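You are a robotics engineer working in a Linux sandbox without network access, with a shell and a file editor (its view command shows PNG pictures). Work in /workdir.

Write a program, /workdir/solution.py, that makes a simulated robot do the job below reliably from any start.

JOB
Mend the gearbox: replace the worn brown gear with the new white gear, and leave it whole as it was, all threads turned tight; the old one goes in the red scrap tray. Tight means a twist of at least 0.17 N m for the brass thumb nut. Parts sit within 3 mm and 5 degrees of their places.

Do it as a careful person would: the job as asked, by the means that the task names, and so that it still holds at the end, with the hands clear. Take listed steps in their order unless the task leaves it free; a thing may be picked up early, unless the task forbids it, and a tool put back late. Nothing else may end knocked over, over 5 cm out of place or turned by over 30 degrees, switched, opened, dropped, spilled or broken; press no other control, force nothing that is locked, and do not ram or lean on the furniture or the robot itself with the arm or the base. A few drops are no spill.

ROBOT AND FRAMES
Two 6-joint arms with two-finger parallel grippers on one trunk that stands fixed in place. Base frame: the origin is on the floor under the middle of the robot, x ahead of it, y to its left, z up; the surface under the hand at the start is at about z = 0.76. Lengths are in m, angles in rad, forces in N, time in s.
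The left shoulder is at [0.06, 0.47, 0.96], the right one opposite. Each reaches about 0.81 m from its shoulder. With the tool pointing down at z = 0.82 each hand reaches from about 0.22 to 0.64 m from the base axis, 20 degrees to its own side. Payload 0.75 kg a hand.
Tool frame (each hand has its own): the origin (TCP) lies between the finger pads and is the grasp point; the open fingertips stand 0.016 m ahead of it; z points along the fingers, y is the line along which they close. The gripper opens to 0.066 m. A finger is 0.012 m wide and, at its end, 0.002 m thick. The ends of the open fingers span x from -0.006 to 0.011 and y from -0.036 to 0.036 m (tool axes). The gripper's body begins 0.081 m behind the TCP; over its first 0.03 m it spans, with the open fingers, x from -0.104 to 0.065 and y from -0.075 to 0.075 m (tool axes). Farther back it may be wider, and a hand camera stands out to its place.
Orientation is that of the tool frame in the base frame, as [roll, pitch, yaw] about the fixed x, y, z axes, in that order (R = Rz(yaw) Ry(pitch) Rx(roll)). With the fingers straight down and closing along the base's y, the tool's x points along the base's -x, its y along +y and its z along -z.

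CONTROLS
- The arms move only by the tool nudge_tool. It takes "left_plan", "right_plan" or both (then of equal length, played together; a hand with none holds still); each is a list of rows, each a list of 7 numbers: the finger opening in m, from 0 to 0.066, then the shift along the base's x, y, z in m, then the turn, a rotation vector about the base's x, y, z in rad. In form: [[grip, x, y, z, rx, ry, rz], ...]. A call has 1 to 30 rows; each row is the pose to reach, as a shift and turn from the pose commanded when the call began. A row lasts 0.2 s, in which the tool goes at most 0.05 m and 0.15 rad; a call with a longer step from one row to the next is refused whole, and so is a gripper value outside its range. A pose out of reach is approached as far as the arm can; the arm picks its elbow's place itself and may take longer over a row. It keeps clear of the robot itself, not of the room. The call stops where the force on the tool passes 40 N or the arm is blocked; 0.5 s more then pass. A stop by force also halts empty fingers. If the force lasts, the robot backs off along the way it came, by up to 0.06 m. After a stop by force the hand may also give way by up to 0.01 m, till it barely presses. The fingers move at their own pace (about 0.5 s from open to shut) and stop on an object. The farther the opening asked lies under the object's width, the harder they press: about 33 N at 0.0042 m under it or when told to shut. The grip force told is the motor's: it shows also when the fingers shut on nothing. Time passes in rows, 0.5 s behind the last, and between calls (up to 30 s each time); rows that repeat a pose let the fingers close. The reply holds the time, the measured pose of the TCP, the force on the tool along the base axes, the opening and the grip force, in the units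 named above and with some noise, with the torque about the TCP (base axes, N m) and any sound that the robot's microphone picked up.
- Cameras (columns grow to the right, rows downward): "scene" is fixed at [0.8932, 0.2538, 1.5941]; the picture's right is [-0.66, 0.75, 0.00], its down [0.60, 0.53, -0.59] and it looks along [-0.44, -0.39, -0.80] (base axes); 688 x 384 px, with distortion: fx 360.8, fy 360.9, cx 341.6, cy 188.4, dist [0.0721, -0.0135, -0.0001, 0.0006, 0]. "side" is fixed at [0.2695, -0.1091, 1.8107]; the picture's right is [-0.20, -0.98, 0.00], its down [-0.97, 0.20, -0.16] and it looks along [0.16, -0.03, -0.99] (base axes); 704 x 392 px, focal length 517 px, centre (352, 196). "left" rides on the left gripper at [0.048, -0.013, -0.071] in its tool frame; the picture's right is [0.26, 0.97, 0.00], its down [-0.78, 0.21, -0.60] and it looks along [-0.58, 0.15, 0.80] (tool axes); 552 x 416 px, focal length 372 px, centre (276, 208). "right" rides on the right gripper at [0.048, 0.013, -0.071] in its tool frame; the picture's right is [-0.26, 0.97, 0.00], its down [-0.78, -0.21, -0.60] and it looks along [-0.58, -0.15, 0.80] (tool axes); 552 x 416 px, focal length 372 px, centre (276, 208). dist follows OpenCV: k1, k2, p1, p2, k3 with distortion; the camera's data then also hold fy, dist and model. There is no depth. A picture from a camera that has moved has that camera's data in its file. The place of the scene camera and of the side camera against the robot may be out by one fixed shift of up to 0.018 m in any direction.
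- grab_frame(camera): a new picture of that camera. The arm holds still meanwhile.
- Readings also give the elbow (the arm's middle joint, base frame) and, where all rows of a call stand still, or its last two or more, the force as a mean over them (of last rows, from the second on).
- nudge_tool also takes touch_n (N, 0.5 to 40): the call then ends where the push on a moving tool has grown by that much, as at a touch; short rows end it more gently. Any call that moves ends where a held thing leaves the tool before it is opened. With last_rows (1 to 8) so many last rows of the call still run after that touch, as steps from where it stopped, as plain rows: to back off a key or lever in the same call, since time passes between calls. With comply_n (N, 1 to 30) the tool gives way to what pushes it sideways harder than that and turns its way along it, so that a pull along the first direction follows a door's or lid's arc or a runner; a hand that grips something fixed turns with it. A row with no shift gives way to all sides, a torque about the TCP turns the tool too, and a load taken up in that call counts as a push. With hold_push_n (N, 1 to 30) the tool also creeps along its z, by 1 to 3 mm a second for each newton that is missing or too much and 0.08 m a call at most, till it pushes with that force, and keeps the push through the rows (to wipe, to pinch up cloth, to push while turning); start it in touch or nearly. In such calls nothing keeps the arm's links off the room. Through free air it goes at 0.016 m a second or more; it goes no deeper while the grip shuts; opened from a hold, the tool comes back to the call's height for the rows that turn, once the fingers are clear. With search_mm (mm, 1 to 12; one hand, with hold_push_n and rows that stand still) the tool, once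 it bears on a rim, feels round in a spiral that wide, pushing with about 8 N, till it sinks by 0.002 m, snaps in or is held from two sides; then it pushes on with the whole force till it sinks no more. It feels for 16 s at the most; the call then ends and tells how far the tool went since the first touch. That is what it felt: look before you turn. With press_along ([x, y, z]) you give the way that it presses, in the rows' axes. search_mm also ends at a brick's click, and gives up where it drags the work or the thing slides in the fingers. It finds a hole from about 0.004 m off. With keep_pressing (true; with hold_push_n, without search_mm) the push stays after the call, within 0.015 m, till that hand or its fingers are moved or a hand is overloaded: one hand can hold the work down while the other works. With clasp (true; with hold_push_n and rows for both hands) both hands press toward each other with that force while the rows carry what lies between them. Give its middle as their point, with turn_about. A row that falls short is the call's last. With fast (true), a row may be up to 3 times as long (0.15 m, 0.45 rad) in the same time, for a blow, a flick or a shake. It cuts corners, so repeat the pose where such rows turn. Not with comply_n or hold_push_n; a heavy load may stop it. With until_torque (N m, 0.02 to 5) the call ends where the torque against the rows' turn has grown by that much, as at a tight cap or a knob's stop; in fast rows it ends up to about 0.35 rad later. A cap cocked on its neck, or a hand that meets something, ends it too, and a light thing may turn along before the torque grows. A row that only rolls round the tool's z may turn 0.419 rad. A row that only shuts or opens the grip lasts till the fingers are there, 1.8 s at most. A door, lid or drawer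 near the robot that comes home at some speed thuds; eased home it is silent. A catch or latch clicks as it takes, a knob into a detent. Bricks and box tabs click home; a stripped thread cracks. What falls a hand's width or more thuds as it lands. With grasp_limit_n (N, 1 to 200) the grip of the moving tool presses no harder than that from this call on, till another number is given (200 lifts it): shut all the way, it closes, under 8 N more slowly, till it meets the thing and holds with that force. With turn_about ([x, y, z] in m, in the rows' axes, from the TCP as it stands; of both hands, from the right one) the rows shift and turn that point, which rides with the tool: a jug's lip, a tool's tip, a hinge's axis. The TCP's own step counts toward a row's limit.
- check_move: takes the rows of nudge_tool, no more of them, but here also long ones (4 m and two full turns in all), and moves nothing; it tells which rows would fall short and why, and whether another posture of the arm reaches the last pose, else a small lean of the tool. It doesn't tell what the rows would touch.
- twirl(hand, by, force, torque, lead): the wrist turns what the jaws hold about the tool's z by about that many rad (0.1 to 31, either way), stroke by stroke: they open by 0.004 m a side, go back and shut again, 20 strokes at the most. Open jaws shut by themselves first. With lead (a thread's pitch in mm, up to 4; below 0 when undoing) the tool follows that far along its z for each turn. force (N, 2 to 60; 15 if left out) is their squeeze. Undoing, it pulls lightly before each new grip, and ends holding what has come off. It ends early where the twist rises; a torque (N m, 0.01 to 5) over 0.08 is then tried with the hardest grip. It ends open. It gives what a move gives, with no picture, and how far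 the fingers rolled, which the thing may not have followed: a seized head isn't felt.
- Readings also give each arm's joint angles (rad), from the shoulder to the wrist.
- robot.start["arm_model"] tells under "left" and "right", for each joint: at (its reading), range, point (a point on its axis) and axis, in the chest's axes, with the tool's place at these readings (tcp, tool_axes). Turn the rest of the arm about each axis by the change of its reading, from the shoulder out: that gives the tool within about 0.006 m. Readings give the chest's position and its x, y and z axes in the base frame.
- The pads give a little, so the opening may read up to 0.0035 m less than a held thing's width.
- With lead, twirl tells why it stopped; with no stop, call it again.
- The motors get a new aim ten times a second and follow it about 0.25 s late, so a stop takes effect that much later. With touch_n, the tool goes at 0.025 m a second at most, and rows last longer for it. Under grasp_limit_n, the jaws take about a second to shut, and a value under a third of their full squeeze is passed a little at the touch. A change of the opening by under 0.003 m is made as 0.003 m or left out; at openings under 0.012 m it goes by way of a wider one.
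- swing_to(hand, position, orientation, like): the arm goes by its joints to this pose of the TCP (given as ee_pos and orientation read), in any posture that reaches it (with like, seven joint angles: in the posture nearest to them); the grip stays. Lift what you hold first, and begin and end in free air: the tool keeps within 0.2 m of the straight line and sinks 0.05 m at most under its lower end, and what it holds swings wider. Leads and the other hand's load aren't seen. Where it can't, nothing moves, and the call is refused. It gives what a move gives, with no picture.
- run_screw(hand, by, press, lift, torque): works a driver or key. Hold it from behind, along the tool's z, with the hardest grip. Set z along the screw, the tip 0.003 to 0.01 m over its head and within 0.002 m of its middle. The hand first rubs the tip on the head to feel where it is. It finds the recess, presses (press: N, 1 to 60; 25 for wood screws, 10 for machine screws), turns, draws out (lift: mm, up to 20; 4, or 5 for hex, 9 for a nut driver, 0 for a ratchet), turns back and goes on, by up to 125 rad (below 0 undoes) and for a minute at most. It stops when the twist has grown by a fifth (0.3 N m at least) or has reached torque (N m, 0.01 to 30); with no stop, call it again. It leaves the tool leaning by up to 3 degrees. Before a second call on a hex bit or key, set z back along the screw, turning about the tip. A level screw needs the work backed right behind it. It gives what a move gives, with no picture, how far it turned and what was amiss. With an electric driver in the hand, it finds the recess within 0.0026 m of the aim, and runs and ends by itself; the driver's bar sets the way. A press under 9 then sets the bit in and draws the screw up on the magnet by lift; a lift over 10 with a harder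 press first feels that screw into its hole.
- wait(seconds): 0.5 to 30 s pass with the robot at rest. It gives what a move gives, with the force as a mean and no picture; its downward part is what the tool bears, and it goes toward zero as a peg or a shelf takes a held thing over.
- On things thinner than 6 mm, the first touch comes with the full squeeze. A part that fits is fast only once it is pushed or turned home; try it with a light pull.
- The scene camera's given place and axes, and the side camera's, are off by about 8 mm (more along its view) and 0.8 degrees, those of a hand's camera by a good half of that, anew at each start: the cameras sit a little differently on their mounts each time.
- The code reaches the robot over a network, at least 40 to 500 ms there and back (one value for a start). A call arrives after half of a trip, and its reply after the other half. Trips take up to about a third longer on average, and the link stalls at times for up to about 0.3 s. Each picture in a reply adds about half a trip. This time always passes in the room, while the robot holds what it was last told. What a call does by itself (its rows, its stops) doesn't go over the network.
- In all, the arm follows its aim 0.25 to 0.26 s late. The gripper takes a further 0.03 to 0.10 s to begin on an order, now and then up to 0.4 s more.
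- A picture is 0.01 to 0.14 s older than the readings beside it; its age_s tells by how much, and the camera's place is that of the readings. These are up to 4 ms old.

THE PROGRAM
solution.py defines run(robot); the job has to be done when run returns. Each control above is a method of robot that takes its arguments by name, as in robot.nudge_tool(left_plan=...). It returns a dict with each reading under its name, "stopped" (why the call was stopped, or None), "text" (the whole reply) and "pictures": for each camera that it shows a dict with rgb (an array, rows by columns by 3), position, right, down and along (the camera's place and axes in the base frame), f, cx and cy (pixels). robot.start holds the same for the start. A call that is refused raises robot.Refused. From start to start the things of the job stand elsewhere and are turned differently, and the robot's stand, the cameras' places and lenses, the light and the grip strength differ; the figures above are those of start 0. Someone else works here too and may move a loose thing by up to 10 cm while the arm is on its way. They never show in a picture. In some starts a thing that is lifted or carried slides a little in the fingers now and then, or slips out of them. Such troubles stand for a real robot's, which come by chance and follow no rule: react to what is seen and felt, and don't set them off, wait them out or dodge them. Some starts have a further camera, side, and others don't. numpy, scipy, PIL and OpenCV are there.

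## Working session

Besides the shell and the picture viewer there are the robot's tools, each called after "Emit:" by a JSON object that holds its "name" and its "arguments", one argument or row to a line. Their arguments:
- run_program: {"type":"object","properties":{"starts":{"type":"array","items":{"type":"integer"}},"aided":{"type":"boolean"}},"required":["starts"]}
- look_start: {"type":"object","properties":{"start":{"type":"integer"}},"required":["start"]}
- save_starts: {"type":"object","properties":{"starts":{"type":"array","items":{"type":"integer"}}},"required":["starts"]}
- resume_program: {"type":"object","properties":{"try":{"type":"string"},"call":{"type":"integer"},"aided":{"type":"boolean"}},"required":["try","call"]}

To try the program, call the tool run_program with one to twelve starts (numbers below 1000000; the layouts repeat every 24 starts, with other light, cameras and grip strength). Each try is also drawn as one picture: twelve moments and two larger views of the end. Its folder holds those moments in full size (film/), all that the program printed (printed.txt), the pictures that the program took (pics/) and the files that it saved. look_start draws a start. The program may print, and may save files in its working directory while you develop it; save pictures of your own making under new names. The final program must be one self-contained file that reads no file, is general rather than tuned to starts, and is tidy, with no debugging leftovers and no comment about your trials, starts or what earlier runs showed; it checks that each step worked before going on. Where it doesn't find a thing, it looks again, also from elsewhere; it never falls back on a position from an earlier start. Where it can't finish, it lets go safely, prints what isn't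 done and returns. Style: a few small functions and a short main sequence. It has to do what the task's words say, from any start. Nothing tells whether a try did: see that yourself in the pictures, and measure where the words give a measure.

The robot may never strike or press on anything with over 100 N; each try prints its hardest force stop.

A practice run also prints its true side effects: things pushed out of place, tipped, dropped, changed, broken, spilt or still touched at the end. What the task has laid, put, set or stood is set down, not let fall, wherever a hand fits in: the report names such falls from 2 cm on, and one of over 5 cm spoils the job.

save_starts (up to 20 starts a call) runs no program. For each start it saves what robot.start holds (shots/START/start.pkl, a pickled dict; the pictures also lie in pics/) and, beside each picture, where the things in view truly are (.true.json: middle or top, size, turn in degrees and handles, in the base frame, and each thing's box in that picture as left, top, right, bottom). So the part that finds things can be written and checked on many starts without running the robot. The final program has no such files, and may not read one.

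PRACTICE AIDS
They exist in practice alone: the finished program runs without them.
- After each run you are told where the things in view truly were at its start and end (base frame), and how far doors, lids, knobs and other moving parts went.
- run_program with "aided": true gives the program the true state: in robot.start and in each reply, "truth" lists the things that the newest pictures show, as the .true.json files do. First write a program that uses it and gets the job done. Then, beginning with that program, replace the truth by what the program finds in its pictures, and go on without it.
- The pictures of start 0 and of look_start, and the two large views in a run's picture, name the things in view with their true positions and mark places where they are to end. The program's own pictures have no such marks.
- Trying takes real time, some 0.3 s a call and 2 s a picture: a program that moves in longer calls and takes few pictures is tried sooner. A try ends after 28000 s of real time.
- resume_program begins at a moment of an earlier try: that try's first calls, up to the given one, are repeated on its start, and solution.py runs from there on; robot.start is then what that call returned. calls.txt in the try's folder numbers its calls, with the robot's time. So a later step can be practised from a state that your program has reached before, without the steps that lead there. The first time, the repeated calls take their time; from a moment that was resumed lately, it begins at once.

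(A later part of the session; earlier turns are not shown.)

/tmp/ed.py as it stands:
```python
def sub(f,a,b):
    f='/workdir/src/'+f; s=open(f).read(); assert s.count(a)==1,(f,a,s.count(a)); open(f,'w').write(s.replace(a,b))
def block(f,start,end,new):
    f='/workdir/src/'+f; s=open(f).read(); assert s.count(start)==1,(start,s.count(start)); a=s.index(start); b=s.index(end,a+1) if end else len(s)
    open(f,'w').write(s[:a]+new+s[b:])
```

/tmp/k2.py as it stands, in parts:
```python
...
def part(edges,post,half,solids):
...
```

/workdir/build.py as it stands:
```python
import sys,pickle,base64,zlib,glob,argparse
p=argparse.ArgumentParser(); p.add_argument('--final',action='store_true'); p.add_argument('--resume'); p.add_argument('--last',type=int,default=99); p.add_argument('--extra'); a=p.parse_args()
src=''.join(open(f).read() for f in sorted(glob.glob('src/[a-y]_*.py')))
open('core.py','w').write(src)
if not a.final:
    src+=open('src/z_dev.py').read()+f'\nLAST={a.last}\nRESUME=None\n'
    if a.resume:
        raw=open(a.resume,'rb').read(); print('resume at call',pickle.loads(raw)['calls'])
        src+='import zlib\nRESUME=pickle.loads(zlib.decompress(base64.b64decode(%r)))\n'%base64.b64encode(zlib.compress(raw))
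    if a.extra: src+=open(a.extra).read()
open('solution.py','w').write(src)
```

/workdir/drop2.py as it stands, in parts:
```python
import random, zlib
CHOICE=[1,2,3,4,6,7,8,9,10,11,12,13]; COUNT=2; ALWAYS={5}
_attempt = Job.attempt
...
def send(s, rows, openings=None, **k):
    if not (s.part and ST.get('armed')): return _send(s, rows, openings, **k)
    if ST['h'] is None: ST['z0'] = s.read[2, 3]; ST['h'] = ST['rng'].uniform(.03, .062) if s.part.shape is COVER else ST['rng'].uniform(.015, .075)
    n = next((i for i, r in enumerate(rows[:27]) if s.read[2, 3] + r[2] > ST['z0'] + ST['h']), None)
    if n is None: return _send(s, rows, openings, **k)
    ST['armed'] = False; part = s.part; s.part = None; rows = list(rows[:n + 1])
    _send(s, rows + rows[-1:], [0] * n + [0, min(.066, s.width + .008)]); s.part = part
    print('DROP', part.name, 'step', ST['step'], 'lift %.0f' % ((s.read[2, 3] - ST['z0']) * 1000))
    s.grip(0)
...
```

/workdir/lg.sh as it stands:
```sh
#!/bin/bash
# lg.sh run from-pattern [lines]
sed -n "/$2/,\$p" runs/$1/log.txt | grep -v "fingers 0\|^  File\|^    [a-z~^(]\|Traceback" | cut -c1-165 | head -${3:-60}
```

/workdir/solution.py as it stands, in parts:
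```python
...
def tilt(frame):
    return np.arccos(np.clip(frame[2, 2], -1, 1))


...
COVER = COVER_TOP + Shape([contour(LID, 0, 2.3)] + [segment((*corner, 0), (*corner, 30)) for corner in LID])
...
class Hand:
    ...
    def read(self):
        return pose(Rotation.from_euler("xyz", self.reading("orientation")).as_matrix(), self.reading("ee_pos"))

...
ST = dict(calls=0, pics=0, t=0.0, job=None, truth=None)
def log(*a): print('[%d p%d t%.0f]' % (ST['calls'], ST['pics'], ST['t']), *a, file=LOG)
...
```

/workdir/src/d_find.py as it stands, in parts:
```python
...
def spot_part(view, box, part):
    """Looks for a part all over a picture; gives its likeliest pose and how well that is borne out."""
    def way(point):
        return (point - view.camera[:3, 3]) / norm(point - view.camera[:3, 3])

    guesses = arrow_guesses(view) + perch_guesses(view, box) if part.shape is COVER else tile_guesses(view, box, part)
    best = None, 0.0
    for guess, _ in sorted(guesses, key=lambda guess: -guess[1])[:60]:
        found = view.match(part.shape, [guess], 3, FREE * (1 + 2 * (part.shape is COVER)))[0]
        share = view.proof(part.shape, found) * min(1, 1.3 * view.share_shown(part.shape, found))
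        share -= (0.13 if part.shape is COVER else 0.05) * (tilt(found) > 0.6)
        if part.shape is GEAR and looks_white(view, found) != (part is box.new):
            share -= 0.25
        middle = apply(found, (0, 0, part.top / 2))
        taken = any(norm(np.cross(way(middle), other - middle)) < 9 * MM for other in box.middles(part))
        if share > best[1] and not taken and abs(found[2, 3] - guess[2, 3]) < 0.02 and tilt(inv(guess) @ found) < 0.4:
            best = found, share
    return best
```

```bash
cd /workdir && cat > /tmp/e2.py <<'E'
import sys; sys.path.insert(0,'/tmp')
from ed import *
sub('d_find.py','share -= (0.13 if part.shape is COVER else 0.05) * (tilt(found) > 0.6)','share -= (0.13 if part.shape is COVER or part.pose is None else 0.05) * (tilt(found) > 0.6)')
E
python /tmp/e2.py
python - <<'E'
s=open('/workdir/build.py').read()
s=s.replace("open('solution.py','w').write(src)","else: src=''.join(l for l in src.splitlines(True) if not l.lstrip().startswith('log('))\nopen('solution.py','w').write(src)")
open('/workdir/build.py','w').write(s)
s=open('/workdir/drop2.py').read()
s=s.replace("CHOICE=[1,2,3,4,6,7,8,9,10,11,12,13]; COUNT=2","CHOICE=[1,2,3,4,6]; COUNT=1").replace("uniform(.03, .062)","uniform(.048, .08)").replace("uniform(.015, .075)","uniform(.05, .14 if ST['step']==1 else .07)")
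open('/workdir/drop3.py','w').write(s)
E
python build.py --final && grep -c "log(" solution.py; grep -n "log(" solution.py | cut -c1-120; python build.py --last 7 --extra drop3.py
```

```text
3
764:        return np.log(red / green), (green - blue) / np.maximum(red - blue, 1)
801:    blueness = np.log(chart.layers[..., 2] / chart.layers[..., 0])
951:    for size, middle in sorted(zip(sizes[:, 4], middles.tolist()), key=lambda patch: abs(np.log(patch[0] / 400)))[:4
```

Emit:
{"name": "run_program", "arguments": {
  "starts": [56,57,58,59,60,61,62,63,64,65,67,70],
  "aided": true
}}

```text
start 56: the program ran to its end; ended at 788 s after 381 calls; force stops 0; side effects: none; picture: runs/035_start56/film.png
truly, at the start (base frame, m): motor on its service plate middle [0.509, -0.205, 0.818], turned -85.0 degrees; new white gear middle [0.419, 0.053, 0.779], turned -40.0 degrees; gearbox cover middle [0.488, -0.141, 0.831], turned -85.0 degrees; brass thumb nut middle [0.484, -0.095, 0.855], turned -85.0 degrees; brass thumb nut middle [0.492, -0.187, 0.855], turned -85.0 degrees; pull knob middle [0.489, -0.149, 0.877], turned -85.0 degrees; red scrap tray top [0.333, -0.294, 0.764], turned -79.0 degrees; service board middle [0.438, 0.109, 0.768], turned -90.0 degrees; red scrap tray middle [0.333, -0.294, 0.774], turned -79.0 degrees
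truly, at the end (base frame, m): motor on its service plate middle [0.509, -0.204, 0.818], turned -85.0 degrees; new white gear middle [0.338, -0.028, 0.77], turned -48.0 degrees; clutch collar middle [0.332, -0.422, 0.766], turned -165.0 degrees; gearbox cover middle [0.41, -0.533, 0.775], turned 166.0 degrees; brass thumb nut middle [0.414, -0.428, 0.769], turned 142.0 degrees; brass thumb nut middle [0.34, -0.16, 0.769], turned -175.0 degrees; pull knob middle [0.488, -0.46, 0.773], turned 179.0 degrees; worn brown gear middle [0.489, -0.149, 0.818], turned -85.0 degrees; red scrap tray top [0.333, -0.294, 0.764], turned -79.0 degrees; red scrap tray middle [0.333, -0.294, 0.774], turned -79.0 degrees; taped splice middle [0.714, -0.507, 0.765], turned -90.0 degrees; test block lid middle [0.572, 0.35, 0.79], turned to -0.0 degrees (shut 0.0, open 100.0); red motor lead middle [0.755, -0.397, 0.832]; quick-connect test block middle [0.58, 0.35, 0.781], turned -90.0 degrees
truly, parts that move: test block lid turns from 0 (shut) to 100 (open) degrees: -0 at the start, -0 to -0 on the way, -0 at the end; meter test key slides from 0 (shut) to 2 (open) mm: -0 at the start, -0 to -0 on the way, -0 at the end; upper loop-side guard clip turns from 0 (shut) to 80 (open) degrees: 80 at the start, 80 to 80 on the way, 80 at the end; fan head turns from 0 (shut) to 35 (open) degrees: 0.1 at the start, 0.1 to 0.1 on the way, 0.1 at the end; lower loop-side guard clip turns from 0 (shut) to 80 (open) degrees: 80 at the start, 80 to 80 on the way, 80 at the end; fan tilt joint turns from 0 (shut) to 25 (open) degrees: -0 at the start, -0 to -0 on the way, -0 at the end; fan rotor turns from 0 (shut) to 360 (open) degrees: -0.1 at the start, -0.1 to -0.1 on the way, -0.1 at the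 end
DROP new gear step 1 lift 133
Setback: the new gear slipped out of the fingers
DROP cover step 5 lift 57
Setback: the cover slipped out of the fingers
DONE real 1441

start 57: the program ran to its end; ended at 698 s after 347 calls; force stops 0; side effects: none; picture: runs/035_start57/film.png
truly, at the start (base frame, m): motor on its service plate middle [0.49, -0.127, 0.818], turned -85.0 degrees; new white gear middle [0.306, 0.104, 0.779], turned 65.0 degrees; gearbox cover middle [0.469, -0.064, 0.831], turned -85.0 degrees; brass thumb nut middle [0.465, -0.018, 0.855], turned -85.0 degrees; brass thumb nut middle [0.473, -0.11, 0.855], turned -85.0 degrees; pull knob middle [0.47, -0.072, 0.877], turned -85.0 degrees; red scrap tray top [0.306, -0.233, 0.764], turned -85.0 degrees; service board middle [0.412, 0.176, 0.768], turned -84.0 degrees; red scrap tray middle [0.306, -0.233, 0.774], turned -85.0 degrees; leaflet middle [0.736, 0.153, 0.893], turned -92.0 degrees
truly, at the end (base frame, m): motor on its service plate middle [0.484, -0.128, 0.818], turned -82.0 degrees; new white gear middle [0.31, -0.013, 0.77], turned 50.0 degrees; clutch collar middle [0.349, -0.353, 0.766], turned -174.0 degrees; gearbox cover middle [0.443, -0.49, 0.775], turned 179.0 degrees; brass thumb nut middle [0.312, -0.09, 0.769], turned 74.0 degrees; brass thumb nut middle [0.54, -0.381, 0.769], turned 144.0 degrees; pull knob middle [0.431, -0.375, 0.773], turned -166.0 degrees; worn brown gear middle [0.461, -0.074, 0.818], turned -88.0 degrees; red scrap tray top [0.306, -0.233, 0.764], turned -85.0 degrees; red scrap tray middle [0.306, -0.233, 0.774], turned -85.0 degrees; taped splice middle [0.714, -0.407, 0.765], turned -90.0 degrees; test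 block lid middle [0.572, 0.45, 0.79], turned to -0.0 degrees (shut 0.0, open 100.0); quick-connect test block middle [0.58, 0.45, 0.781], turned -90.0 degrees; red motor lead middle [0.755, -0.297, 0.832]
truly, parts that move: test block lid turns from 0 (shut) to 100 (open) degrees: -0 at the start, -0 to -0 on the way, -0 at the end; meter test key slides from 0 (shut) to 2 (open) mm: -0 at the start, -0 to -0 on the way, -0 at the end; upper loop-side guard clip turns from 0 (shut) to 80 (open) degrees: 80 at the start, 80 to 80 on the way, 80 at the end; fan head turns from 0 (shut) to 35 (open) degrees: 0.1 at the start, 0.1 to 0.1 on the way, 0.1 at the end; lower loop-side guard clip turns from 0 (shut) to 80 (open) degrees: 80 at the start, 80 to 80 on the way, 80 at the end; fan tilt joint turns from 0 (shut) to 25 (open) degrees: -0 at the start, -0 to -0 on the way, -0 at the end; fan rotor turns from 0 (shut) to 360 (open) degrees: -0.1 at the start, -0.1 to -0.1 on the way, -0.1 at the end
DROP cover step 5 lift 63
Setback: the cover slipped out of the fingers
DONE real 1380

start 58: the program ran to its end; ended at 681 s after 329 calls; force stops 0; side effects: none; picture: runs/035_start58/film.png
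truly, at the start (base frame, m): motor on its service plate middle [0.485, -0.2, 0.818], turned -85.0 degrees; new white gear middle [0.367, 0.104, 0.779], turned -77.0 degrees; gearbox cover middle [0.464, -0.137, 0.831], turned -85.0 degrees; brass thumb nut middle [0.46, -0.091, 0.855], turned -85.0 degrees; brass thumb nut middle [0.468, -0.183, 0.855], turned -85.0 degrees; pull knob middle [0.465, -0.145, 0.877], turned -85.0 degrees; red scrap tray top [0.329, -0.236, 0.764], turned -85.0 degrees; service board middle [0.401, 0.101, 0.768], turned -75.0 degrees; red scrap tray middle [0.329, -0.236, 0.774], turned -85.0 degrees
truly, at the end (base frame, m): motor on its service plate middle [0.484, -0.2, 0.818], turned -85.0 degrees; new white gear middle [0.274, -0.095, 0.77], turned -87.0 degrees; clutch collar middle [0.33, -0.443, 0.766], turned 170.0 degrees; gearbox cover middle [0.428, -0.565, 0.775], turned 165.0 degrees; brass thumb nut middle [0.347, -0.364, 0.769], turned 150.0 degrees; brass thumb nut middle [0.492, -0.458, 0.769], turned 146.0 degrees; pull knob middle [0.409, -0.438, 0.773], turned 179.0 degrees; worn brown gear middle [0.464, -0.145, 0.818], turned -84.0 degrees; red scrap tray top [0.329, -0.236, 0.764], turned -85.0 degrees; red scrap tray middle [0.329, -0.236, 0.774], turned -85.0 degrees; new white capacitor middle [0.531, 0.637, 0.769], turned -70.0 degrees; taped splice middle [0.714, -0.457, 0.765], turned -90.0 degrees; test block lid middle [0.573, 0.4, 0.79], turned to -0.0 degrees (shut 0.0, open 100.0); quick-connect test block middle [0.58, 0.4, 0.781], turned -90.0 degrees; red motor lead middle [0.755, -0.347, 0.832]; new black capacitor middle [0.603, 0.669, 0.769], turned -20.0 degrees
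truly, parts that move: test block lid turns from 0 (shut) to 100 (open) degrees: -0 at the start, -0 to -0 on the way, -0 at the end; meter test key slides from 0 (shut) to 2 (open) mm: -0 at the start, -0 to -0 on the way, -0 at the end; upper loop-side guard clip turns from 0 (shut) to 80 (open) degrees: 80 at the start, 80 to 80 on the way, 80 at the end; fan head turns from 0 (shut) to 35 (open) degrees: 0.1 at the start, 0.1 to 0.1 on the way, 0.1 at the end; fan tilt joint turns from 0 (shut) to 25 (open) degrees: -0 at the start, -0 to -0 on the way, -0 at the end; lower loop-side guard clip turns from 0 (shut) to 80 (open) degrees: 80 at the start, 80 to 80 on the way, 80 at the end
Setback: the fingers don't get around the new gear
DROP new gear step 1 lift 93
Setback: the new gear slipped out of the fingers
DROP cover step 5 lift 62
Setback: the cover slipped out of the fingers
DONE real 1359

start 59: the program ran to its end; ended at 825 s after 409 calls; force stops 0; side effects: none; picture: runs/035_start59/film.png
truly, at the start (base frame, m): motor on its service plate middle [0.494, -0.148, 0.818], turned -87.0 degrees; new white gear middle [0.321, 0.156, 0.779], turned 26.0 degrees; gearbox cover middle [0.476, -0.084, 0.831], turned -87.0 degrees; brass thumb nut middle [0.474, -0.038, 0.855], turned -87.0 degrees; brass thumb nut middle [0.478, -0.13, 0.855], turned -87.0 degrees; pull knob middle [0.476, -0.092, 0.877], turned -87.0 degrees; red scrap tray top [0.338, -0.197, 0.764], turned -83.0 degrees; red scrap tray middle [0.338, -0.197, 0.774], turned -83.0 degrees; service board middle [0.423, 0.175, 0.768], turned -73.0 degrees; upper loop-side guard clip middle [0.783, -0.173, 1.06], turned to 80.0 degrees (shut 0.0, open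 80.0); red motor lead middle [0.755, -0.297, 0.832]
truly, at the end (base frame, m): motor on its service plate middle [0.492, -0.149, 0.818], turned -86.0 degrees; new white gear middle [0.441, -0.389, 0.77], turned -28.0 degrees; clutch collar middle [0.366, -0.43, 0.766], turned 168.0 degrees; gearbox cover middle [0.5, -0.54, 0.775], turned -175.0 degrees; brass thumb nut middle [0.323, -0.068, 0.769], turned 82.0 degrees; brass thumb nut middle [0.522, -0.403, 0.769], turned 135.0 degrees; pull knob middle [0.368, -0.347, 0.773], turned -165.0 degrees; worn brown gear middle [0.473, -0.093, 0.818], turned -87.0 degrees; red scrap tray top [0.338, -0.197, 0.764], turned -83.0 degrees; red scrap tray middle [0.338, -0.197, 0.774], turned -83.0 degrees; taped splice middle [0.714, -0.407, 0.765], turned -90.0 degrees; test block lid middle [0.572, 0.45, 0.79], turned to -0.0 degrees (shut 0.0, open 100.0); new white capacitor middle [0.531, 0.687, 0.769], turned -70.0 degrees; quick-connect test block middle [0.58, 0.45, 0.781], turned -90.0 degrees; red motor lead middle [0.755, -0.297, 0.832]; yellow swing lead middle [0.797, -0.427, 0.773]
truly, parts that move: upper loop-side guard clip turns from 0 (shut) to 80 (open) degrees: 80 at the start, 80 to 80 on the way, 80 at the end; test block lid turns from 0 (shut) to 100 (open) degrees: -0 at the start, -0 to -0 on the way, -0 at the end; meter test key slides from 0 (shut) to 2 (open) mm: -0 at the start, -0 to -0 on the way, -0 at the end; fan head turns from 0 (shut) to 35 (open) degrees: 0.1 at the start, 0.1 to 0.1 on the way, 0.1 at the end; fan tilt joint turns from 0 (shut) to 25 (open) degrees: -0 at the start, -0 to -0 on the way, -0 at the end
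DROP new gear step 1 lift 137
Setback: the new gear slipped out of the fingers
Setback: the fingers don't get around the new gear
Setback: the right arm doesn't get where it should
DROP cover step 5 lift 42
Setback: the cover slipped out of the fingers
DONE real 1637

start 60: the program ran to its end; ended at 562 s after 290 calls; force stops 0; side effects: none; picture: runs/035_start60/film.png
truly, at the start (base frame, m): motor on its service plate middle [0.47, -0.226, 0.818], turned -89.0 degrees; new white gear middle [0.406, 0.092, 0.779], turned 161.0 degrees; gearbox cover middle [0.455, -0.161, 0.831], turned -89.0 degrees; brass thumb nut middle [0.454, -0.115, 0.855], turned -89.0 degrees; brass thumb nut middle [0.455, -0.207, 0.855], turned -89.0 degrees; pull knob middle [0.455, -0.169, 0.877], turned -89.0 degrees; red scrap tray top [0.332, -0.271, 0.764], turned -93.0 degrees; new white capacitor middle [0.531, 0.587, 0.769], turned -70.0 degrees; test block lid middle [0.573, 0.35, 0.79], turned to -0.0 degrees (shut 0.0, open 100.0); quick-connect test block middle [0.58, 0.35, 0.781], turned -90.0 degrees; new black capacitor middle [0.603, 0.619, 0.769], turned -20.0 degrees; red scrap tray middle [0.332, -0.271, 0.774], turned -93.0 degrees; capacitor meter middle [0.63, 0.7, 0.783], turned -90.0 degrees; insulating tape middle [0.52, 0.8, 0.769], turned -90.0 degrees
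truly, at the end (base frame, m): motor on its service plate middle [0.47, -0.225, 0.818], turned -89.0 degrees; new white gear middle [0.313, -0.03, 0.77], turned 149.0 degrees; clutch collar middle [0.324, -0.492, 0.766], turned 165.0 degrees; gearbox cover middle [0.495, -0.569, 0.775], turned 165.0 degrees; brass thumb nut middle [0.333, -0.411, 0.769], turned 125.0 degrees; brass thumb nut middle [0.302, -0.106, 0.769], turned -173.0 degrees; pull knob middle [0.404, -0.473, 0.773], turned 180.0 degrees; worn brown gear middle [0.454, -0.169, 0.818], turned -89.0 degrees; red scrap tray top [0.332, -0.271, 0.764], turned -93.0 degrees; red scrap tray middle [0.332, -0.271, 0.774], turned -93.0 degrees; new white capacitor middle [0.531, 0.587, 0.769], turned -70.0 degrees; taped splice middle [0.714, -0.507, 0.765], turned -90.0 degrees; test block lid middle [0.573, 0.35, 0.79], turned to -0.0 degrees (shut 0.0, open 100.0); new black capacitor middle [0.603, 0.619, 0.769], turned -20.0 degrees; quick-connect test block middle [0.58, 0.35, 0.781], turned -90.0 degrees; red motor lead middle [0.755, -0.397, 0.832]
truly, parts that move: test block lid turns from 0 (shut) to 100 (open) degrees: -0 at the start, -0 to -0 on the way, -0 at the end; meter test key slides from 0 (shut) to 2 (open) mm: -0 at the start, -0 to -0 on the way, -0 at the end; fan head turns from 0 (shut) to 35 (open) degrees: 0.1 at the start, 0.1 to 0.1 on the way, 0.1 at the end
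DROP cover step 5 lift 38
Setback: the cover slipped out of the fingers
DONE real 1111

start 61: the program ran to its end; ended at 704 s after 347 calls; force stops 0; side effects: none; picture: runs/035_start61/film.png
truly, at the start (base frame, m): motor on its service plate middle [0.499, -0.137, 0.818], turned -91.0 degrees; new white gear middle [0.36, 0.166, 0.779], turned -78.0 degrees; gearbox cover middle [0.485, -0.072, 0.831], turned -91.0 degrees; brass thumb nut middle [0.486, -0.026, 0.855], turned -91.0 degrees; brass thumb nut middle [0.485, -0.118, 0.855], turned -91.0 degrees; pull knob middle [0.485, -0.08, 0.877], turned -91.0 degrees; red scrap tray top [0.329, -0.214, 0.764], turned -103.0 degrees; red scrap tray middle [0.329, -0.214, 0.774], turned -103.0 degrees; service board middle [0.391, 0.225, 0.768], turned -92.0 degrees
truly, at the end (base frame, m): motor on its service plate middle [0.498, -0.137, 0.818], turned -90.0 degrees; new white gear middle [0.325, -0.021, 0.77], turned -94.0 degrees; clutch collar middle [0.332, -0.095, 0.766], turned -120.0 degrees; gearbox cover middle [0.372, -0.474, 0.775], turned -177.0 degrees; brass thumb nut middle [0.545, -0.394, 0.769], turned 82.0 degrees; brass thumb nut middle [0.463, -0.391, 0.769], turned 120.0 degrees; pull knob middle [0.382, -0.356, 0.773], turned -165.0 degrees; worn brown gear middle [0.483, -0.081, 0.818], turned -91.0 degrees; red scrap tray top [0.329, -0.214, 0.764], turned -103.0 degrees; red scrap tray middle [0.329, -0.214, 0.774], turned -103.0 degrees; service board middle [0.391, 0.225, 0.768], turned -92.0 degrees; test block lid middle [0.573, 0.45, 0.79], turned to -0.0 degrees (shut 0.0, open 100.0); quick-connect test block middle [0.58, 0.45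, 0.781], turned -90.0 degrees
truly, parts that move: test block lid turns from 0 (shut) to 100 (open) degrees: -0 at the start, -0 to -0 on the way, -0 at the end; meter test key slides from 0 (shut) to 2 (open) mm: -0 at the start, -0 to -0 on the way, -0 at the end; upper loop-side guard clip turns from 0 (shut) to 80 (open) degrees: 80 at the start, 80 to 80 on the way, 80 at the end; fan head turns from 0 (shut) to 35 (open) degrees: 0.1 at the start, 0.1 to 0.1 on the way, 0.1 at the end; lower loop-side guard clip turns from 0 (shut) to 80 (open) degrees: 80 at the start, 80 to 80 on the way, 80 at the end; fan tilt joint turns from 0 (shut) to 25 (open) degrees: -0 at the start, -0 to -0 on the way, -0 at the end
Setback: the fingers don't get around the thumb nut
DROP cover step 5 lift 48
Setback: the cover slipped out of the fingers
DONE real 1293

start 62: the program ran to its end; ended at 736 s after 361 calls; force stops 0; side effects: none; picture: runs/035_start62/film.png
truly, at the start (base frame, m): motor on its service plate middle [0.515, -0.221, 0.818], turned -90.0 degrees; new white gear middle [0.422, 0.098, 0.779], turned -149.0 degrees; gearbox cover middle [0.5, -0.156, 0.831], turned -90.0 degrees; brass thumb nut middle [0.5, -0.11, 0.855], turned -90.0 degrees; brass thumb nut middle [0.5, -0.202, 0.855], turned -90.0 degrees; pull knob middle [0.5, -0.164, 0.877], turned -90.0 degrees; red scrap tray top [0.354, -0.227, 0.764], turned -95.0 degrees; red scrap tray middle [0.354, -0.227, 0.774], turned -95.0 degrees; service board middle [0.428, 0.174, 0.768], turned -97.0 degrees
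truly, at the end (base frame, m): motor on its service plate middle [0.514, -0.222, 0.818], turned -90.0 degrees; new white gear middle [0.323, -0.012, 0.77], turned -170.0 degrees; clutch collar middle [0.506, -0.55, 0.766], turned 162.0 degrees; gearbox cover middle [0.365, -0.476, 0.775], turned 170.0 degrees; brass thumb nut middle [0.36, -0.366, 0.769], turned 139.0 degrees; brass thumb nut middle [0.476, -0.476, 0.769], turned 139.0 degrees; pull knob middle [0.349, -0.097, 0.773], turned -135.0 degrees; worn brown gear middle [0.499, -0.164, 0.818], turned -94.0 degrees; red scrap tray top [0.354, -0.227, 0.764], turned -95.0 degrees; taped splice middle [0.714, -0.457, 0.765], turned -90.0 degrees; red motor lead middle [0.755, -0.347, 0.832]; green screwdriver middle [0.831, -0.753, 0.774], turned 11.0 degrees; red scrap tray middle [0.354, -0.227, 0.774], turned -95.0 degrees; fan head middle [0.819, -0.354, 0.861], turned to 0.1 degrees (shut 0.0, open 35.0); test block lid middle [0.573, 0.4, 0.79], turned to -0.0 degrees (shut 0.0, open 100.0); flat file middle [0.805, -0.822, 0.764], turned 9.0 degrees
truly, parts that move: test block lid turns from 0 (shut) to 100 (open) degrees: -0 at the start, -0 to -0 on the way, -0 at the end; meter test key slides from 0 (shut) to 2 (open) mm: -0 at the start, -0 to -0 on the way, -0 at the end; upper loop-side guard clip turns from 0 (shut) to 80 (open) degrees: 80 at the start, 80 to 80 on the way, 80 at the end; fan head turns from 0 (shut) to 35 (open) degrees: 0.1 at the start, 0.1 to 0.1 on the way, 0.1 at the end; fan rotor turns from 0 (shut) to 360 (open) degrees: -0.1 at the start, -0.1 to -0.1 on the way, -0.1 at the end
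DROP cover step 5 lift 53
Setback: the cover slipped out of the fingers
DONE real 1382

start 63: the program ran to its end; ended at 625 s after 322 calls; force stops 0; side effects: none; picture: runs/035_start63/film.png
truly, at the start (base frame, m): motor on its service plate middle [0.541, -0.209, 0.818], turned -100.0 degrees; new white gear middle [0.339, 0.099, 0.779], turned -57.0 degrees; gearbox cover middle [0.538, -0.143, 0.831], turned -100.0 degrees; brass thumb nut middle [0.546, -0.097, 0.855], turned -100.0 degrees; brass thumb nut middle [0.529, -0.188, 0.855], turned -100.0 degrees; pull knob middle [0.536, -0.15, 0.877], turned -100.0 degrees; red scrap tray top [0.382, -0.256, 0.764], turned -94.0 degrees; red scrap tray middle [0.382, -0.256, 0.774], turned -94.0 degrees; service board middle [0.451, 0.174, 0.768], turned -84.0 degrees; upper loop-side guard clip middle [0.833, -0.223, 1.06], turned to 80.0 degrees (shut 0.0, open 80.0)
truly, at the end (base frame, m): motor on its service plate middle [0.54, -0.209, 0.818], turned -100.0 degrees; new white gear middle [0.313, -0.023, 0.77], turned -91.0 degrees; clutch collar middle [0.331, -0.363, 0.766], turned -179.0 degrees; gearbox cover middle [0.389, -0.542, 0.775], turned 164.0 degrees; brass thumb nut middle [0.391, -0.404, 0.769], turned 96.0 degrees; brass thumb nut middle [0.477, -0.459, 0.769], turned 101.0 degrees; pull knob middle [0.386, -0.127, 0.773], turned -136.0 degrees; worn brown gear middle [0.535, -0.15, 0.818], turned -106.0 degrees; red scrap tray top [0.382, -0.256, 0.764], turned -94.0 degrees; red scrap tray middle [0.382, -0.256, 0.774], turned -94.0 degrees; test block lid middle [0.622, 0.4, 0.79], turned to -0.0 degrees (shut 0.0, open 100.0); quick-connect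 test block middle [0.63, 0.4, 0.781], turned -90.0 degrees
truly, parts that move: upper loop-side guard clip turns from 0 (shut) to 80 (open) degrees: 80 at the start, 80 to 80 on the way, 80 at the end; test block lid turns from 0 (shut) to 100 (open) degrees: -0 at the start, -0 to -0 on the way, -0 at the end; meter test key slides from 0 (shut) to 2 (open) mm: -0 at the start, -0 to -0 on the way, -0 at the end; fan head turns from 0 (shut) to 35 (open) degrees: 0.1 at the start, 0.1 to 0.1 on the way, 0.1 at the end; lower loop-side guard clip turns from 0 (shut) to 80 (open) degrees: 80 at the start, 80 to 80 on the way, 80 at the end; fan rotor turns from 0 (shut) to 360 (open) degrees: -0.1 at the start, -0.1 to -0.1 on the way, -0.1 at the end
Setback: the fingers missed the new gear
Setback: the fingers don't get around the new gear
DROP cover step 5 lift 36
Setback: the cover slipped out of the fingers
DONE real 1255

start 64: the program ran to its end; ended at 368 s after 177 calls; force stops 0; side effects: none; picture: runs/035_start64/film.png
truly, at the start (base frame, m): motor on its service plate middle [0.508, -0.168, 0.818], turned -88.0 degrees; new white gear middle [0.446, 0.109, 0.779], turned 137.0 degrees; gearbox cover middle [0.49, -0.104, 0.831], turned -88.0 degrees; brass thumb nut middle [0.488, -0.058, 0.855], turned -88.0 degrees; brass thumb nut middle [0.492, -0.15, 0.855], turned -88.0 degrees; pull knob middle [0.49, -0.112, 0.877], turned -88.0 degrees; red scrap tray top [0.31, -0.186, 0.764], turned -87.0 degrees; red scrap tray middle [0.31, -0.186, 0.774], turned -87.0 degrees; service board middle [0.4, 0.192, 0.768], turned -74.0 degrees
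truly, at the end (base frame, m): motor on its service plate middle [0.506, -0.168, 0.818], turned -87.0 degrees; new white gear middle [0.326, -0.028, 0.77], turned 116.0 degrees; gearbox cover middle [0.488, -0.104, 0.831], turned -87.0 degrees; brass thumb nut middle [0.485, -0.058, 0.855], turned -87.0 degrees; brass thumb nut middle [0.49, -0.15, 0.855], turned -87.0 degrees; pull knob middle [0.49, -0.431, 0.77], turned -108.0 degrees; red scrap tray top [0.31, -0.186, 0.764], turned -87.0 degrees; test block lid middle [0.573, 0.45, 0.79], turned to -0.0 degrees (shut 0.0, open 100.0); new white capacitor middle [0.531, 0.687, 0.769], turned -70.0 degrees; quick-connect test block middle [0.58, 0.45, 0.781], turned -90.0 degrees; red scrap tray middle [0.31, -0.186, 0.774], turned -87.0 degrees; service board middle [0.4, 0.192, 0.768], turned -74.0 degrees; new black capacitor middle [0.603, 0.719, 0.769], turned -20.0 degrees
truly, parts that move: test block lid turns from 0 (shut) to 100 (open) degrees: -0 at the start, -0 to -0 on the way, -0 at the end; upper loop-side guard clip turns from 0 (shut) to 80 (open) degrees: 80 at the start, 80 to 80 on the way, 80 at the end; fan head turns from 0 (shut) to 35 (open) degrees: 0.1 at the start, 0.1 to 0.1 on the way, 0.1 at the end; fan rotor turns from 0 (shut) to 360 (open) degrees: -0.1 at the start, -0.1 to -0.1 on the way, -0.1 at the end; lower loop-side guard clip turns from 0 (shut) to 80 (open) degrees: 80 at the start, 80 to 80 on the way, 80 at the end
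DROP knob step 2 lift 54
Setback: the knob slipped out of the fingers
Setback: the fingers don't get around the knob
Setback: the fingers don't get around the knob
Setback: it found no way there; nothing moved
Setback: it found no way there; nothing moved
Setback: it found no way there; nothing moved
FAILED in step 2 Unfinished('it found no way there; nothing moved')
Setback: it found no way there; nothing moved

start 65: the program ran to its end; ended at 768 s after 397 calls; force stops 0; side effects: none; picture: runs/035_start65/film.png
truly, at the start (base frame, m): motor on its service plate middle [0.491, -0.205, 0.818], turned -97.0 degrees; new white gear middle [0.3, 0.04, 0.779], turned -168.0 degrees; gearbox cover middle [0.484, -0.139, 0.831], turned -97.0 degrees; brass thumb nut middle [0.49, -0.093, 0.855], turned -97.0 degrees; brass thumb nut middle [0.478, -0.185, 0.855], turned -97.0 degrees; pull knob middle [0.483, -0.147, 0.877], turned -97.0 degrees; red scrap tray top [0.31, -0.302, 0.764], turned -98.0 degrees; service board middle [0.406, 0.097, 0.768], turned -76.0 degrees; red scrap tray middle [0.31, -0.302, 0.774], turned -98.0 degrees
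truly, at the end (base frame, m): motor on its service plate middle [0.489, -0.205, 0.818], turned -96.0 degrees; new white gear middle [0.466, -0.459, 0.77], turned 123.0 degrees; clutch collar middle [0.283, -0.182, 0.766], turned -140.0 degrees; gearbox cover middle [0.401, -0.55, 0.775], turned 167.0 degrees; brass thumb nut middle [0.561, -0.452, 0.769], turned 81.0 degrees; brass thumb nut middle [0.379, -0.431, 0.769], turned 122.0 degrees; pull knob middle [0.335, -0.123, 0.773], turned -136.0 degrees; worn brown gear middle [0.48, -0.147, 0.818], turned -97.0 degrees; red scrap tray middle [0.31, -0.302, 0.774], turned -98.0 degrees; service board middle [0.406, 0.097, 0.768], turned -76.0 degrees; new white capacitor middle [0.531, 0.587, 0.769], turned -70.0 degrees; test block lid middle [0.573, 0.35, 0.79], turned to -0.0 degrees (shut 0.0, open 100.0); new black capacitor middle [0.603, 0.619, 0.769], turned -20.0 degrees; quick-connect test block middle [0.58, 0.35, 0.781], turned -90.0 degrees; insulating tape middle [0.52, 0.8, 0.769], turned -90.0 degrees
truly, parts that move: test block lid turns from 0 (shut) to 100 (open) degrees: -0 at the start, -0 to -0 on the way, -0 at the end; meter test key slides from 0 (shut) to 2 (open) mm: -0 at the start, -0 to -0 on the way, -0 at the end; upper loop-side guard clip turns from 0 (shut) to 80 (open) degrees: 80 at the start, 80 to 80 on the way, 80 at the end; fan head turns from 0 (shut) to 35 (open) degrees: 0.1 at the start, 0.1 to 0.1 on the way, 0.1 at the end; fan tilt joint turns from 0 (shut) to 25 (open) degrees: -0 at the start, -0 to -0 on the way, -0 at the end; fan rotor turns from 0 (shut) to 360 (open) degrees: -0.1 at the start, -0.1 to -0.1 on the way, -0.1 at the end
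DROP new gear step 1 lift 97
Setback: the new gear slipped out of the fingers
DROP cover step 5 lift 47
Setback: the cover slipped out of the fingers
DONE real 1448

start 67: the program ran to its end; ended at 626 s after 334 calls; force stops 0; side effects: none; picture: runs/035_start67/film.png
truly, at the start (base frame, m): motor on its service plate middle [0.508, 0.096, 0.818], turned -90.0 degrees; new white gear middle [0.369, 0.363, 0.779], turned 91.0 degrees; gearbox cover middle [0.493, 0.161, 0.831], turned -90.0 degrees; brass thumb nut middle [0.493, 0.207, 0.855], turned -90.0 degrees; brass thumb nut middle [0.493, 0.115, 0.855], turned -90.0 degrees; pull knob middle [0.493, 0.153, 0.877], turned -90.0 degrees; red scrap tray top [0.337, -0.004, 0.764], turned -96.0 degrees; red scrap tray middle [0.337, -0.004, 0.774], turned -96.0 degrees; service board middle [0.425, 0.41, 0.768], turned -78.0 degrees
truly, at the end (base frame, m): motor on its service plate middle [0.507, 0.096, 0.818], turned -90.0 degrees; new white gear middle [0.369, 0.363, 0.779], turned 91.0 degrees; clutch collar middle [0.286, 0.255, 0.766], turned -71.0 degrees; gearbox cover middle [0.381, 0.608, 0.775], turned 17.0 degrees; brass thumb nut middle [0.297, 0.171, 0.769], turned 122.0 degrees; brass thumb nut middle [0.345, 0.225, 0.769], turned 108.0 degrees; pull knob middle [0.344, 0.118, 0.773], turned -43.0 degrees; worn brown gear middle [0.492, 0.153, 0.818], turned -92.0 degrees; red scrap tray top [0.337, -0.004, 0.764], turned -96.0 degrees; service board middle [0.425, 0.41, 0.768], turned -78.0 degrees; red scrap tray middle [0.337, -0.004, 0.774], turned -96.0 degrees
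truly, parts that move: test block lid turns from 0 (shut) to 100 (open) degrees: -0 at the start, -0 to -0 on the way, -0 at the end; upper loop-side guard clip turns from 0 (shut) to 80 (open) degrees: 80 at the start, 80 to 80 on the way, 80 at the end; fan head turns from 0 (shut) to 35 (open) degrees: 0.1 at the start, 0.1 to 0.1 on the way, 0.1 at the end; fan rotor turns from 0 (shut) to 360 (open) degrees: -0.1 at the start, -0.1 to -0.1 on the way, -0.1 at the end
DROP cover step 5 lift 49
Setback: the cover slipped out of the fingers
DROP collar step 6 lift 52
Setback: the collar slipped out of the fingers
DONE real 1194

start 70: the program ran to its end; ended at 621 s after 317 calls; force stops 0; side effects: none; picture: runs/035_start70/film.png
truly, at the start (base frame, m): motor on its service plate middle [0.478, 0.017, 0.818], turned -83.0 degrees; new white gear middle [0.29, 0.352, 0.779], turned 110.0 degrees; gearbox cover middle [0.455, 0.08, 0.831], turned -83.0 degrees; brass thumb nut middle [0.45, 0.126, 0.855], turned -83.0 degrees; brass thumb nut middle [0.461, 0.034, 0.855], turned -83.0 degrees; pull knob middle [0.456, 0.072, 0.877], turned -83.0 degrees; red scrap tray top [0.305, 0.009, 0.764], turned -86.0 degrees; red scrap tray middle [0.305, 0.009, 0.774], turned -86.0 degrees; service board middle [0.4, 0.428, 0.768], turned -80.0 degrees; leaflet middle [0.711, 0.333, 0.893], turned -93.0 degrees
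truly, at the end (base frame, m): motor on its service plate middle [0.478, 0.017, 0.818], turned -83.0 degrees; new white gear middle [0.29, 0.352, 0.779], turned 110.0 degrees; clutch collar middle [0.295, 0.219, 0.766], turned -54.0 degrees; gearbox cover middle [0.354, 0.618, 0.775], turned 19.0 degrees; brass thumb nut middle [0.371, 0.251, 0.769], turned 168.0 degrees; brass thumb nut middle [0.491, 0.271, 0.769], turned 88.0 degrees; pull knob middle [0.301, 0.137, 0.773], turned -59.0 degrees; worn brown gear middle [0.456, 0.072, 0.818], turned -105.0 degrees; red scrap tray top [0.305, 0.009, 0.764], turned -86.0 degrees; red scrap tray middle [0.305, 0.009, 0.774], turned -86.0 degrees; service board middle [0.4, 0.428, 0.768], turned -80.0 degrees; leaflet middle [0.711, 0.333, 0.893], turned -93.0 degrees
truly, parts that move: test block lid turns from 0 (shut) to 100 (open) degrees: -0 at the start, -0 to -0 on the way, -0 at the end; upper loop-side guard clip turns from 0 (shut) to 80 (open) degrees: 80 at the start, 80 to 80 on the way, 80 at the end; fan head turns from 0 (shut) to 35 (open) degrees: 0.1 at the start, 0.1 to 0.1 on the way, 0.1 at the end; lower loop-side guard clip turns from 0 (shut) to 80 (open) degrees: 80 at the start, 80 to 80 on the way, 80 at the end; meter test key slides from 0 (shut) to 2 (open) mm: -0 at the start, -0 to -0 on the way, -0 at the end
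DROP cover step 5 lift 52
Setback: the cover slipped out of the fingers
DONE real 1204
```

```bash
cd /workdir; ./lg.sh 035_start64 "STEP 2" 140 | sed -n '17,140p' | grep -v "spot knob 0\.[0-3]\|track box" | cut -c1-165 | head -75
```

```text
[71 p30 t144] DROP knob step 2 lift 54
[72 p30 t146] Setback: the knob slipped out of the fingers
[74 p30 t147]     grip r G [ 6.9  1.8 97.1] z[-0.2  0.5] F[-8.1 -5.4 -5.4] w45.8 ff 0.0
[75 p30 t149]     grip r G [ 7.3  2.6 97.2] z[-0.2  0.7] F[ 1.4  2.3 -1.7] w55.6 ff 0.0
[76 p30 t152]     line miss [2.7 2.3 2.3] r G [  5.2   4.9 139.5] z[-0.3  0.7] F[-14.6 -12.2  -4.6] w55.6
[80 p32 t157]       match KNOB 0.15 at [ 492.8 -121.   861.2] tilt 0.0 yaw -87.2
[80 p32 t157]    ON PIN knob [ 1.93  1.45 18.69] 0.15 tilt 0.0
[82 p33 t160]       spot knob 0.45 at [567.3 -69.2 764.6] tilt 76.7
[84 p34 t166]       spot knob 0.56 at [569.3 -68.4 763.2] tilt 74.2
[84 p34 t166]    FOUND knob [569.27 -68.42 763.22] tilt 74 G [-38.84  80.47 -79.27]
[84 p34 t166]   spot knob [ 500. -431.  760.]
[84 p34 t166]   spot knob [317. -74. 760.]
[84 p34 t166]    PLAN 8.84 right tilt 74 28.8634267050176 [  32.06   58.48   52.34   22.49   45.71 -138.42]
[88 p35 t190]       track KNOB 0.80 at [570.  -69.3 765.1] tilt 75.0 yaw -30.2
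[89 p35 t192]     settle miss [ 3.  -5.9  2.7] r W [584.2 -99.2 806.1] z[10.8 25.2] F[1.7 1.2 2.8] w35.6
[90 p36 t192]       track KNOB 0.80 at [570.  -68.9 764.8] tilt 75.1 yaw -30.2
[91 p36 t196]     settle miss [ 0.6 -1.   0.7] r W [581.7 -94.1 803.7] z[10.5 25. ] F[-3.5 -1.9  3.4] w35.6
[92 p37 t196]       track KNOB 0.79 at [569.8 -68.5 764.1] tilt 75.5 yaw -30.2
[93 p37 t198]     line miss [-0.9 -0.1  6.5] r W [584.2 -83.2 789.3] z[10.1 25.2] F[-24.7 -17.9   9.1] w35.6
[94 p37 t200]     line miss [1.9 2.5 9.7] r W [587.  -80.5 792.6] z[10.8 25.8] F[-13.7 -10.3   8.5] w35.6
[95 p37 t201]     line miss [ 2.5  2.9 10.2] r W [587.6 -80.2 793.1] z[11.  25.8] F[3.8 0.4 9.4] w35.6
[96 p37 t203]     line miss [ 8.3  3.8 13.5] r W [593.4 -79.3 796.4] z[12.3 26.3] F[-1.9  1.   2.7] w35.6
[96 p37 t203] Setback: the fingers don't get around the knob
[97 p37 t204]     grip r W [593.  -80.3 796.5] z[12.1 26. ] F[-16.1  -8.7   3.1] w45.8 ff 0.0
[98 p37 t208]     line miss [ 6.  -6.1  2.8] r W [ 590.5 -104.5  834. ] z[12.7 25.8] F[18.3 11.2 -4.2] w45.8
[104 p39 t215]       match KNOB 0.21 at [ 493.6 -119.   864.5] tilt 0.0 yaw -87.1
[104 p39 t215]    ON PIN knob [-0.18  2.78 21.87] 0.21 tilt 0.0
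[106 p40 t218]       spot knob 0.60 at [570.8 -66.2 761.7] tilt 73.1
[108 p41 t224]       spot knob 0.60 at [570.2 -66.2 762.1] tilt 73.2
[108 p41 t224]    FOUND knob [570.23 -66.18 762.07] tilt 73 G [-41.04  81.98 -80.59]
[108 p41 t224]   spot knob [ 440. -419.  760.]
[108 p41 t224]   spot knob [317. -74. 760.]
[108 p41 t224]    PLAN 8.97 right tilt 73 32.071850953248955 [35.17 54.84 60.85 11.82 32.96 46.51]
[110 p42 t245]       track KNOB 0.78 at [568.7 -66.8 765.1] tilt 75.4 yaw -30.3
[111 p42 t248]     settle miss [-0.1 -1.   2.4] r W [576.2 -88.6 806.4] z[18.7 22.9] F[5.4 2.1 4.2] w35.6
[112 p43 t248]       track KNOB 0.74 at [568.3 -67.  765.4] tilt 75.4 yaw -30.3
[113 p43 t251]     line miss [ 2.3 -0.5  4.9] r W [585.2 -79.6 790.4] z[19.1 22.8] F[-14.9 -11.1   3.1] w35.6
[114 p43 t252]     line miss [ 1.7 -0.3  4.4] r W [584.6 -79.4 789.8] z[18.8 22.8] F[-8.6 -7.   5.7] w35.6
[115 p43 t254]     line miss [ 1.6 -0.   4.5] r W [584.5 -79.1 789.9] z[18.8 22.9] F[-7.5 -5.6  4.3] w35.6
[116 p43 t256]     line miss [2.4 0.4 5. ] r W [585.3 -78.7 790.4] z[18.9 22.9] F[1.7 0.9 2.7] w35.6
[116 p43 t256] Setback: the fingers don't get around the knob
[117 p43 t257]     grip r W [584.4 -78.9 789.8] z[18.7 22.7] F[-10.   -8.    3.9] w45.8 ff 0.0
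[118 p43 t260]     line miss [0.9 3.6 4.4] r W [572.3 -91.2 828.5] z[18.9 23. ] F[15.3 11.7 -3.9] w45.8
[122 p45 t266]       match KNOB 0.16 at [ 492.4 -118.   872.8] tilt 0.0 yaw -87.1
[122 p45 t266]    ON PIN knob [-1.23  1.39 30.13] 0.16 tilt 0.0
[124 p46 t270]       spot knob 0.57 at [570.1 -66.2 761.8] tilt 73.3
[126 p47 t275]       spot knob 0.59 at [570.4 -66.5 762. ] tilt 72.5
[126 p47 t275]    FOUND knob [570.35 -66.47 761.97] tilt 73 G [-40.72  81.81 -80.69]
[126 p47 t275]   spot knob [ 494. -431.  760.]
[126 p47 t275]   spot knob [317. -74. 760.]
[126 p47 t275]    PLAN 10.24 right tilt 73 19.900907210393395 [  38.34   64.86   37.5    -3.55   58.28 -118.72]
[130 p48 t297]       track KNOB 0.88 at [570.6 -67.8 765.3] tilt 74.4 yaw -30.0
[131 p48 t300]     settle miss [-0.4 -2.3 -0.2] r W [579.2 -82.9 802.8] z[15.5  8.8] F[-8.7 -6.8  1.8] w35.6
[132 p49 t300]       track KNOB 0.83 at [570.8 -67.2 764.9] tilt 74.0 yaw -29.8
[133 p49 t303]     settle miss [2.5 0.9 0.9] r W [582.  -78.9 803.7] z[16.3  8.8] F[3.3 2.2 2.8] w35.6
[134 p50 t303]       track KNOB 0.80 at [570.9 -67.2 764.9] tilt 74.3 yaw -29.9
[135 p50 t306]     settle miss [-1.  -3.6 -3.3] r W [578.9 -83.5 799.3] z[15.1  8.5] F[-15.  -11.6   1.4] w35.6
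[136 p51 t306]       track KNOB 0.77 at [570.8 -67.4 764.8] tilt 73.3 yaw -29.5
[137 p51 t310]     settle miss [ 0.  -0.  -3.4] r W [579.1 -79.9 799.4] z[16.8  8.4] F[9.7 7.3 0.7] w35.6
[138 p52 t310]       track KNOB 0.82 at [570.9 -67.4 764.9] tilt 74.4 yaw -30.0
[139 p52 t312]     line miss [-1.2  4.1  4.4] r W [584.8 -72.5 786.2] z[15.2  9. ] F[-16.9 -12.1   5.5] w35.6
[140 p52 t313]     line miss [ 6.5  2.3 12. ] r W [592.5 -74.2 793.8] z[16.7 10. ] F[22.  16.3 -4.5] w35.6
[141 p52 t315]     line miss [-1.5 -0.1  3.7] r W [584.5 -76.7 785.5] z[15.1  9.7] F[-10.3  -6.5   8.6] w35.6
[142 p52 t317]     grip r W [584.5 -76.8 785.5] z[15.2  9.7] F[-5.4 -3.4  8.3] w19.8 ff 32.9
[143 p53 t317]       fit KNOB 0.80 at [571.1 -66.9 765.1] tilt 74.6 yaw -30.1
[143 p53 t317]     hold [-19.68   0.16  17.51] tilt [57.11 -0.08]
[144 p53 t319]     line miss [ 6.2  3.6 12.4] r W [590.8 -73.2 817.9] z[16.4  9.7] F[-4.6 -3.2 -3.6] w19.8
[145 p53 t321] Setback: it found no way there; nothing moved
[147 p53 t324]     line miss [ 0.2  0.9 -1.2] r W [571.7 -87.9 952.9] z[16.2  9.6] F[-16.4 -12.8  -3.7] w19.8
[148 p53 t326]     line miss [-0.4  0.1  6.2] r G [-11.9  70.7 116.5] z[-9.2 17.1] F[20.6 15.   2.7] w19.8
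[148 p53 t326]   spot knob [ 494. -431.  760.]
[149 p53 t327] Setback: it found no way there; nothing moved
[151 p53 t330]     line miss [-1.1 -1.1 -1.3] r G [-10.8  69.5 135.5] z[-9.1 17.1] F[-18.5 -14.2  -5.4] w19.8
[152 p53 t332]     line miss [1.4 1.1 3.5] r G [ -9.1  66.7 139. ] z[-9.4 17.4] F[20.2 15.2  4.3] w19.8
[152 p53 t332]   spot knob [ 494. -431.  760.]
```

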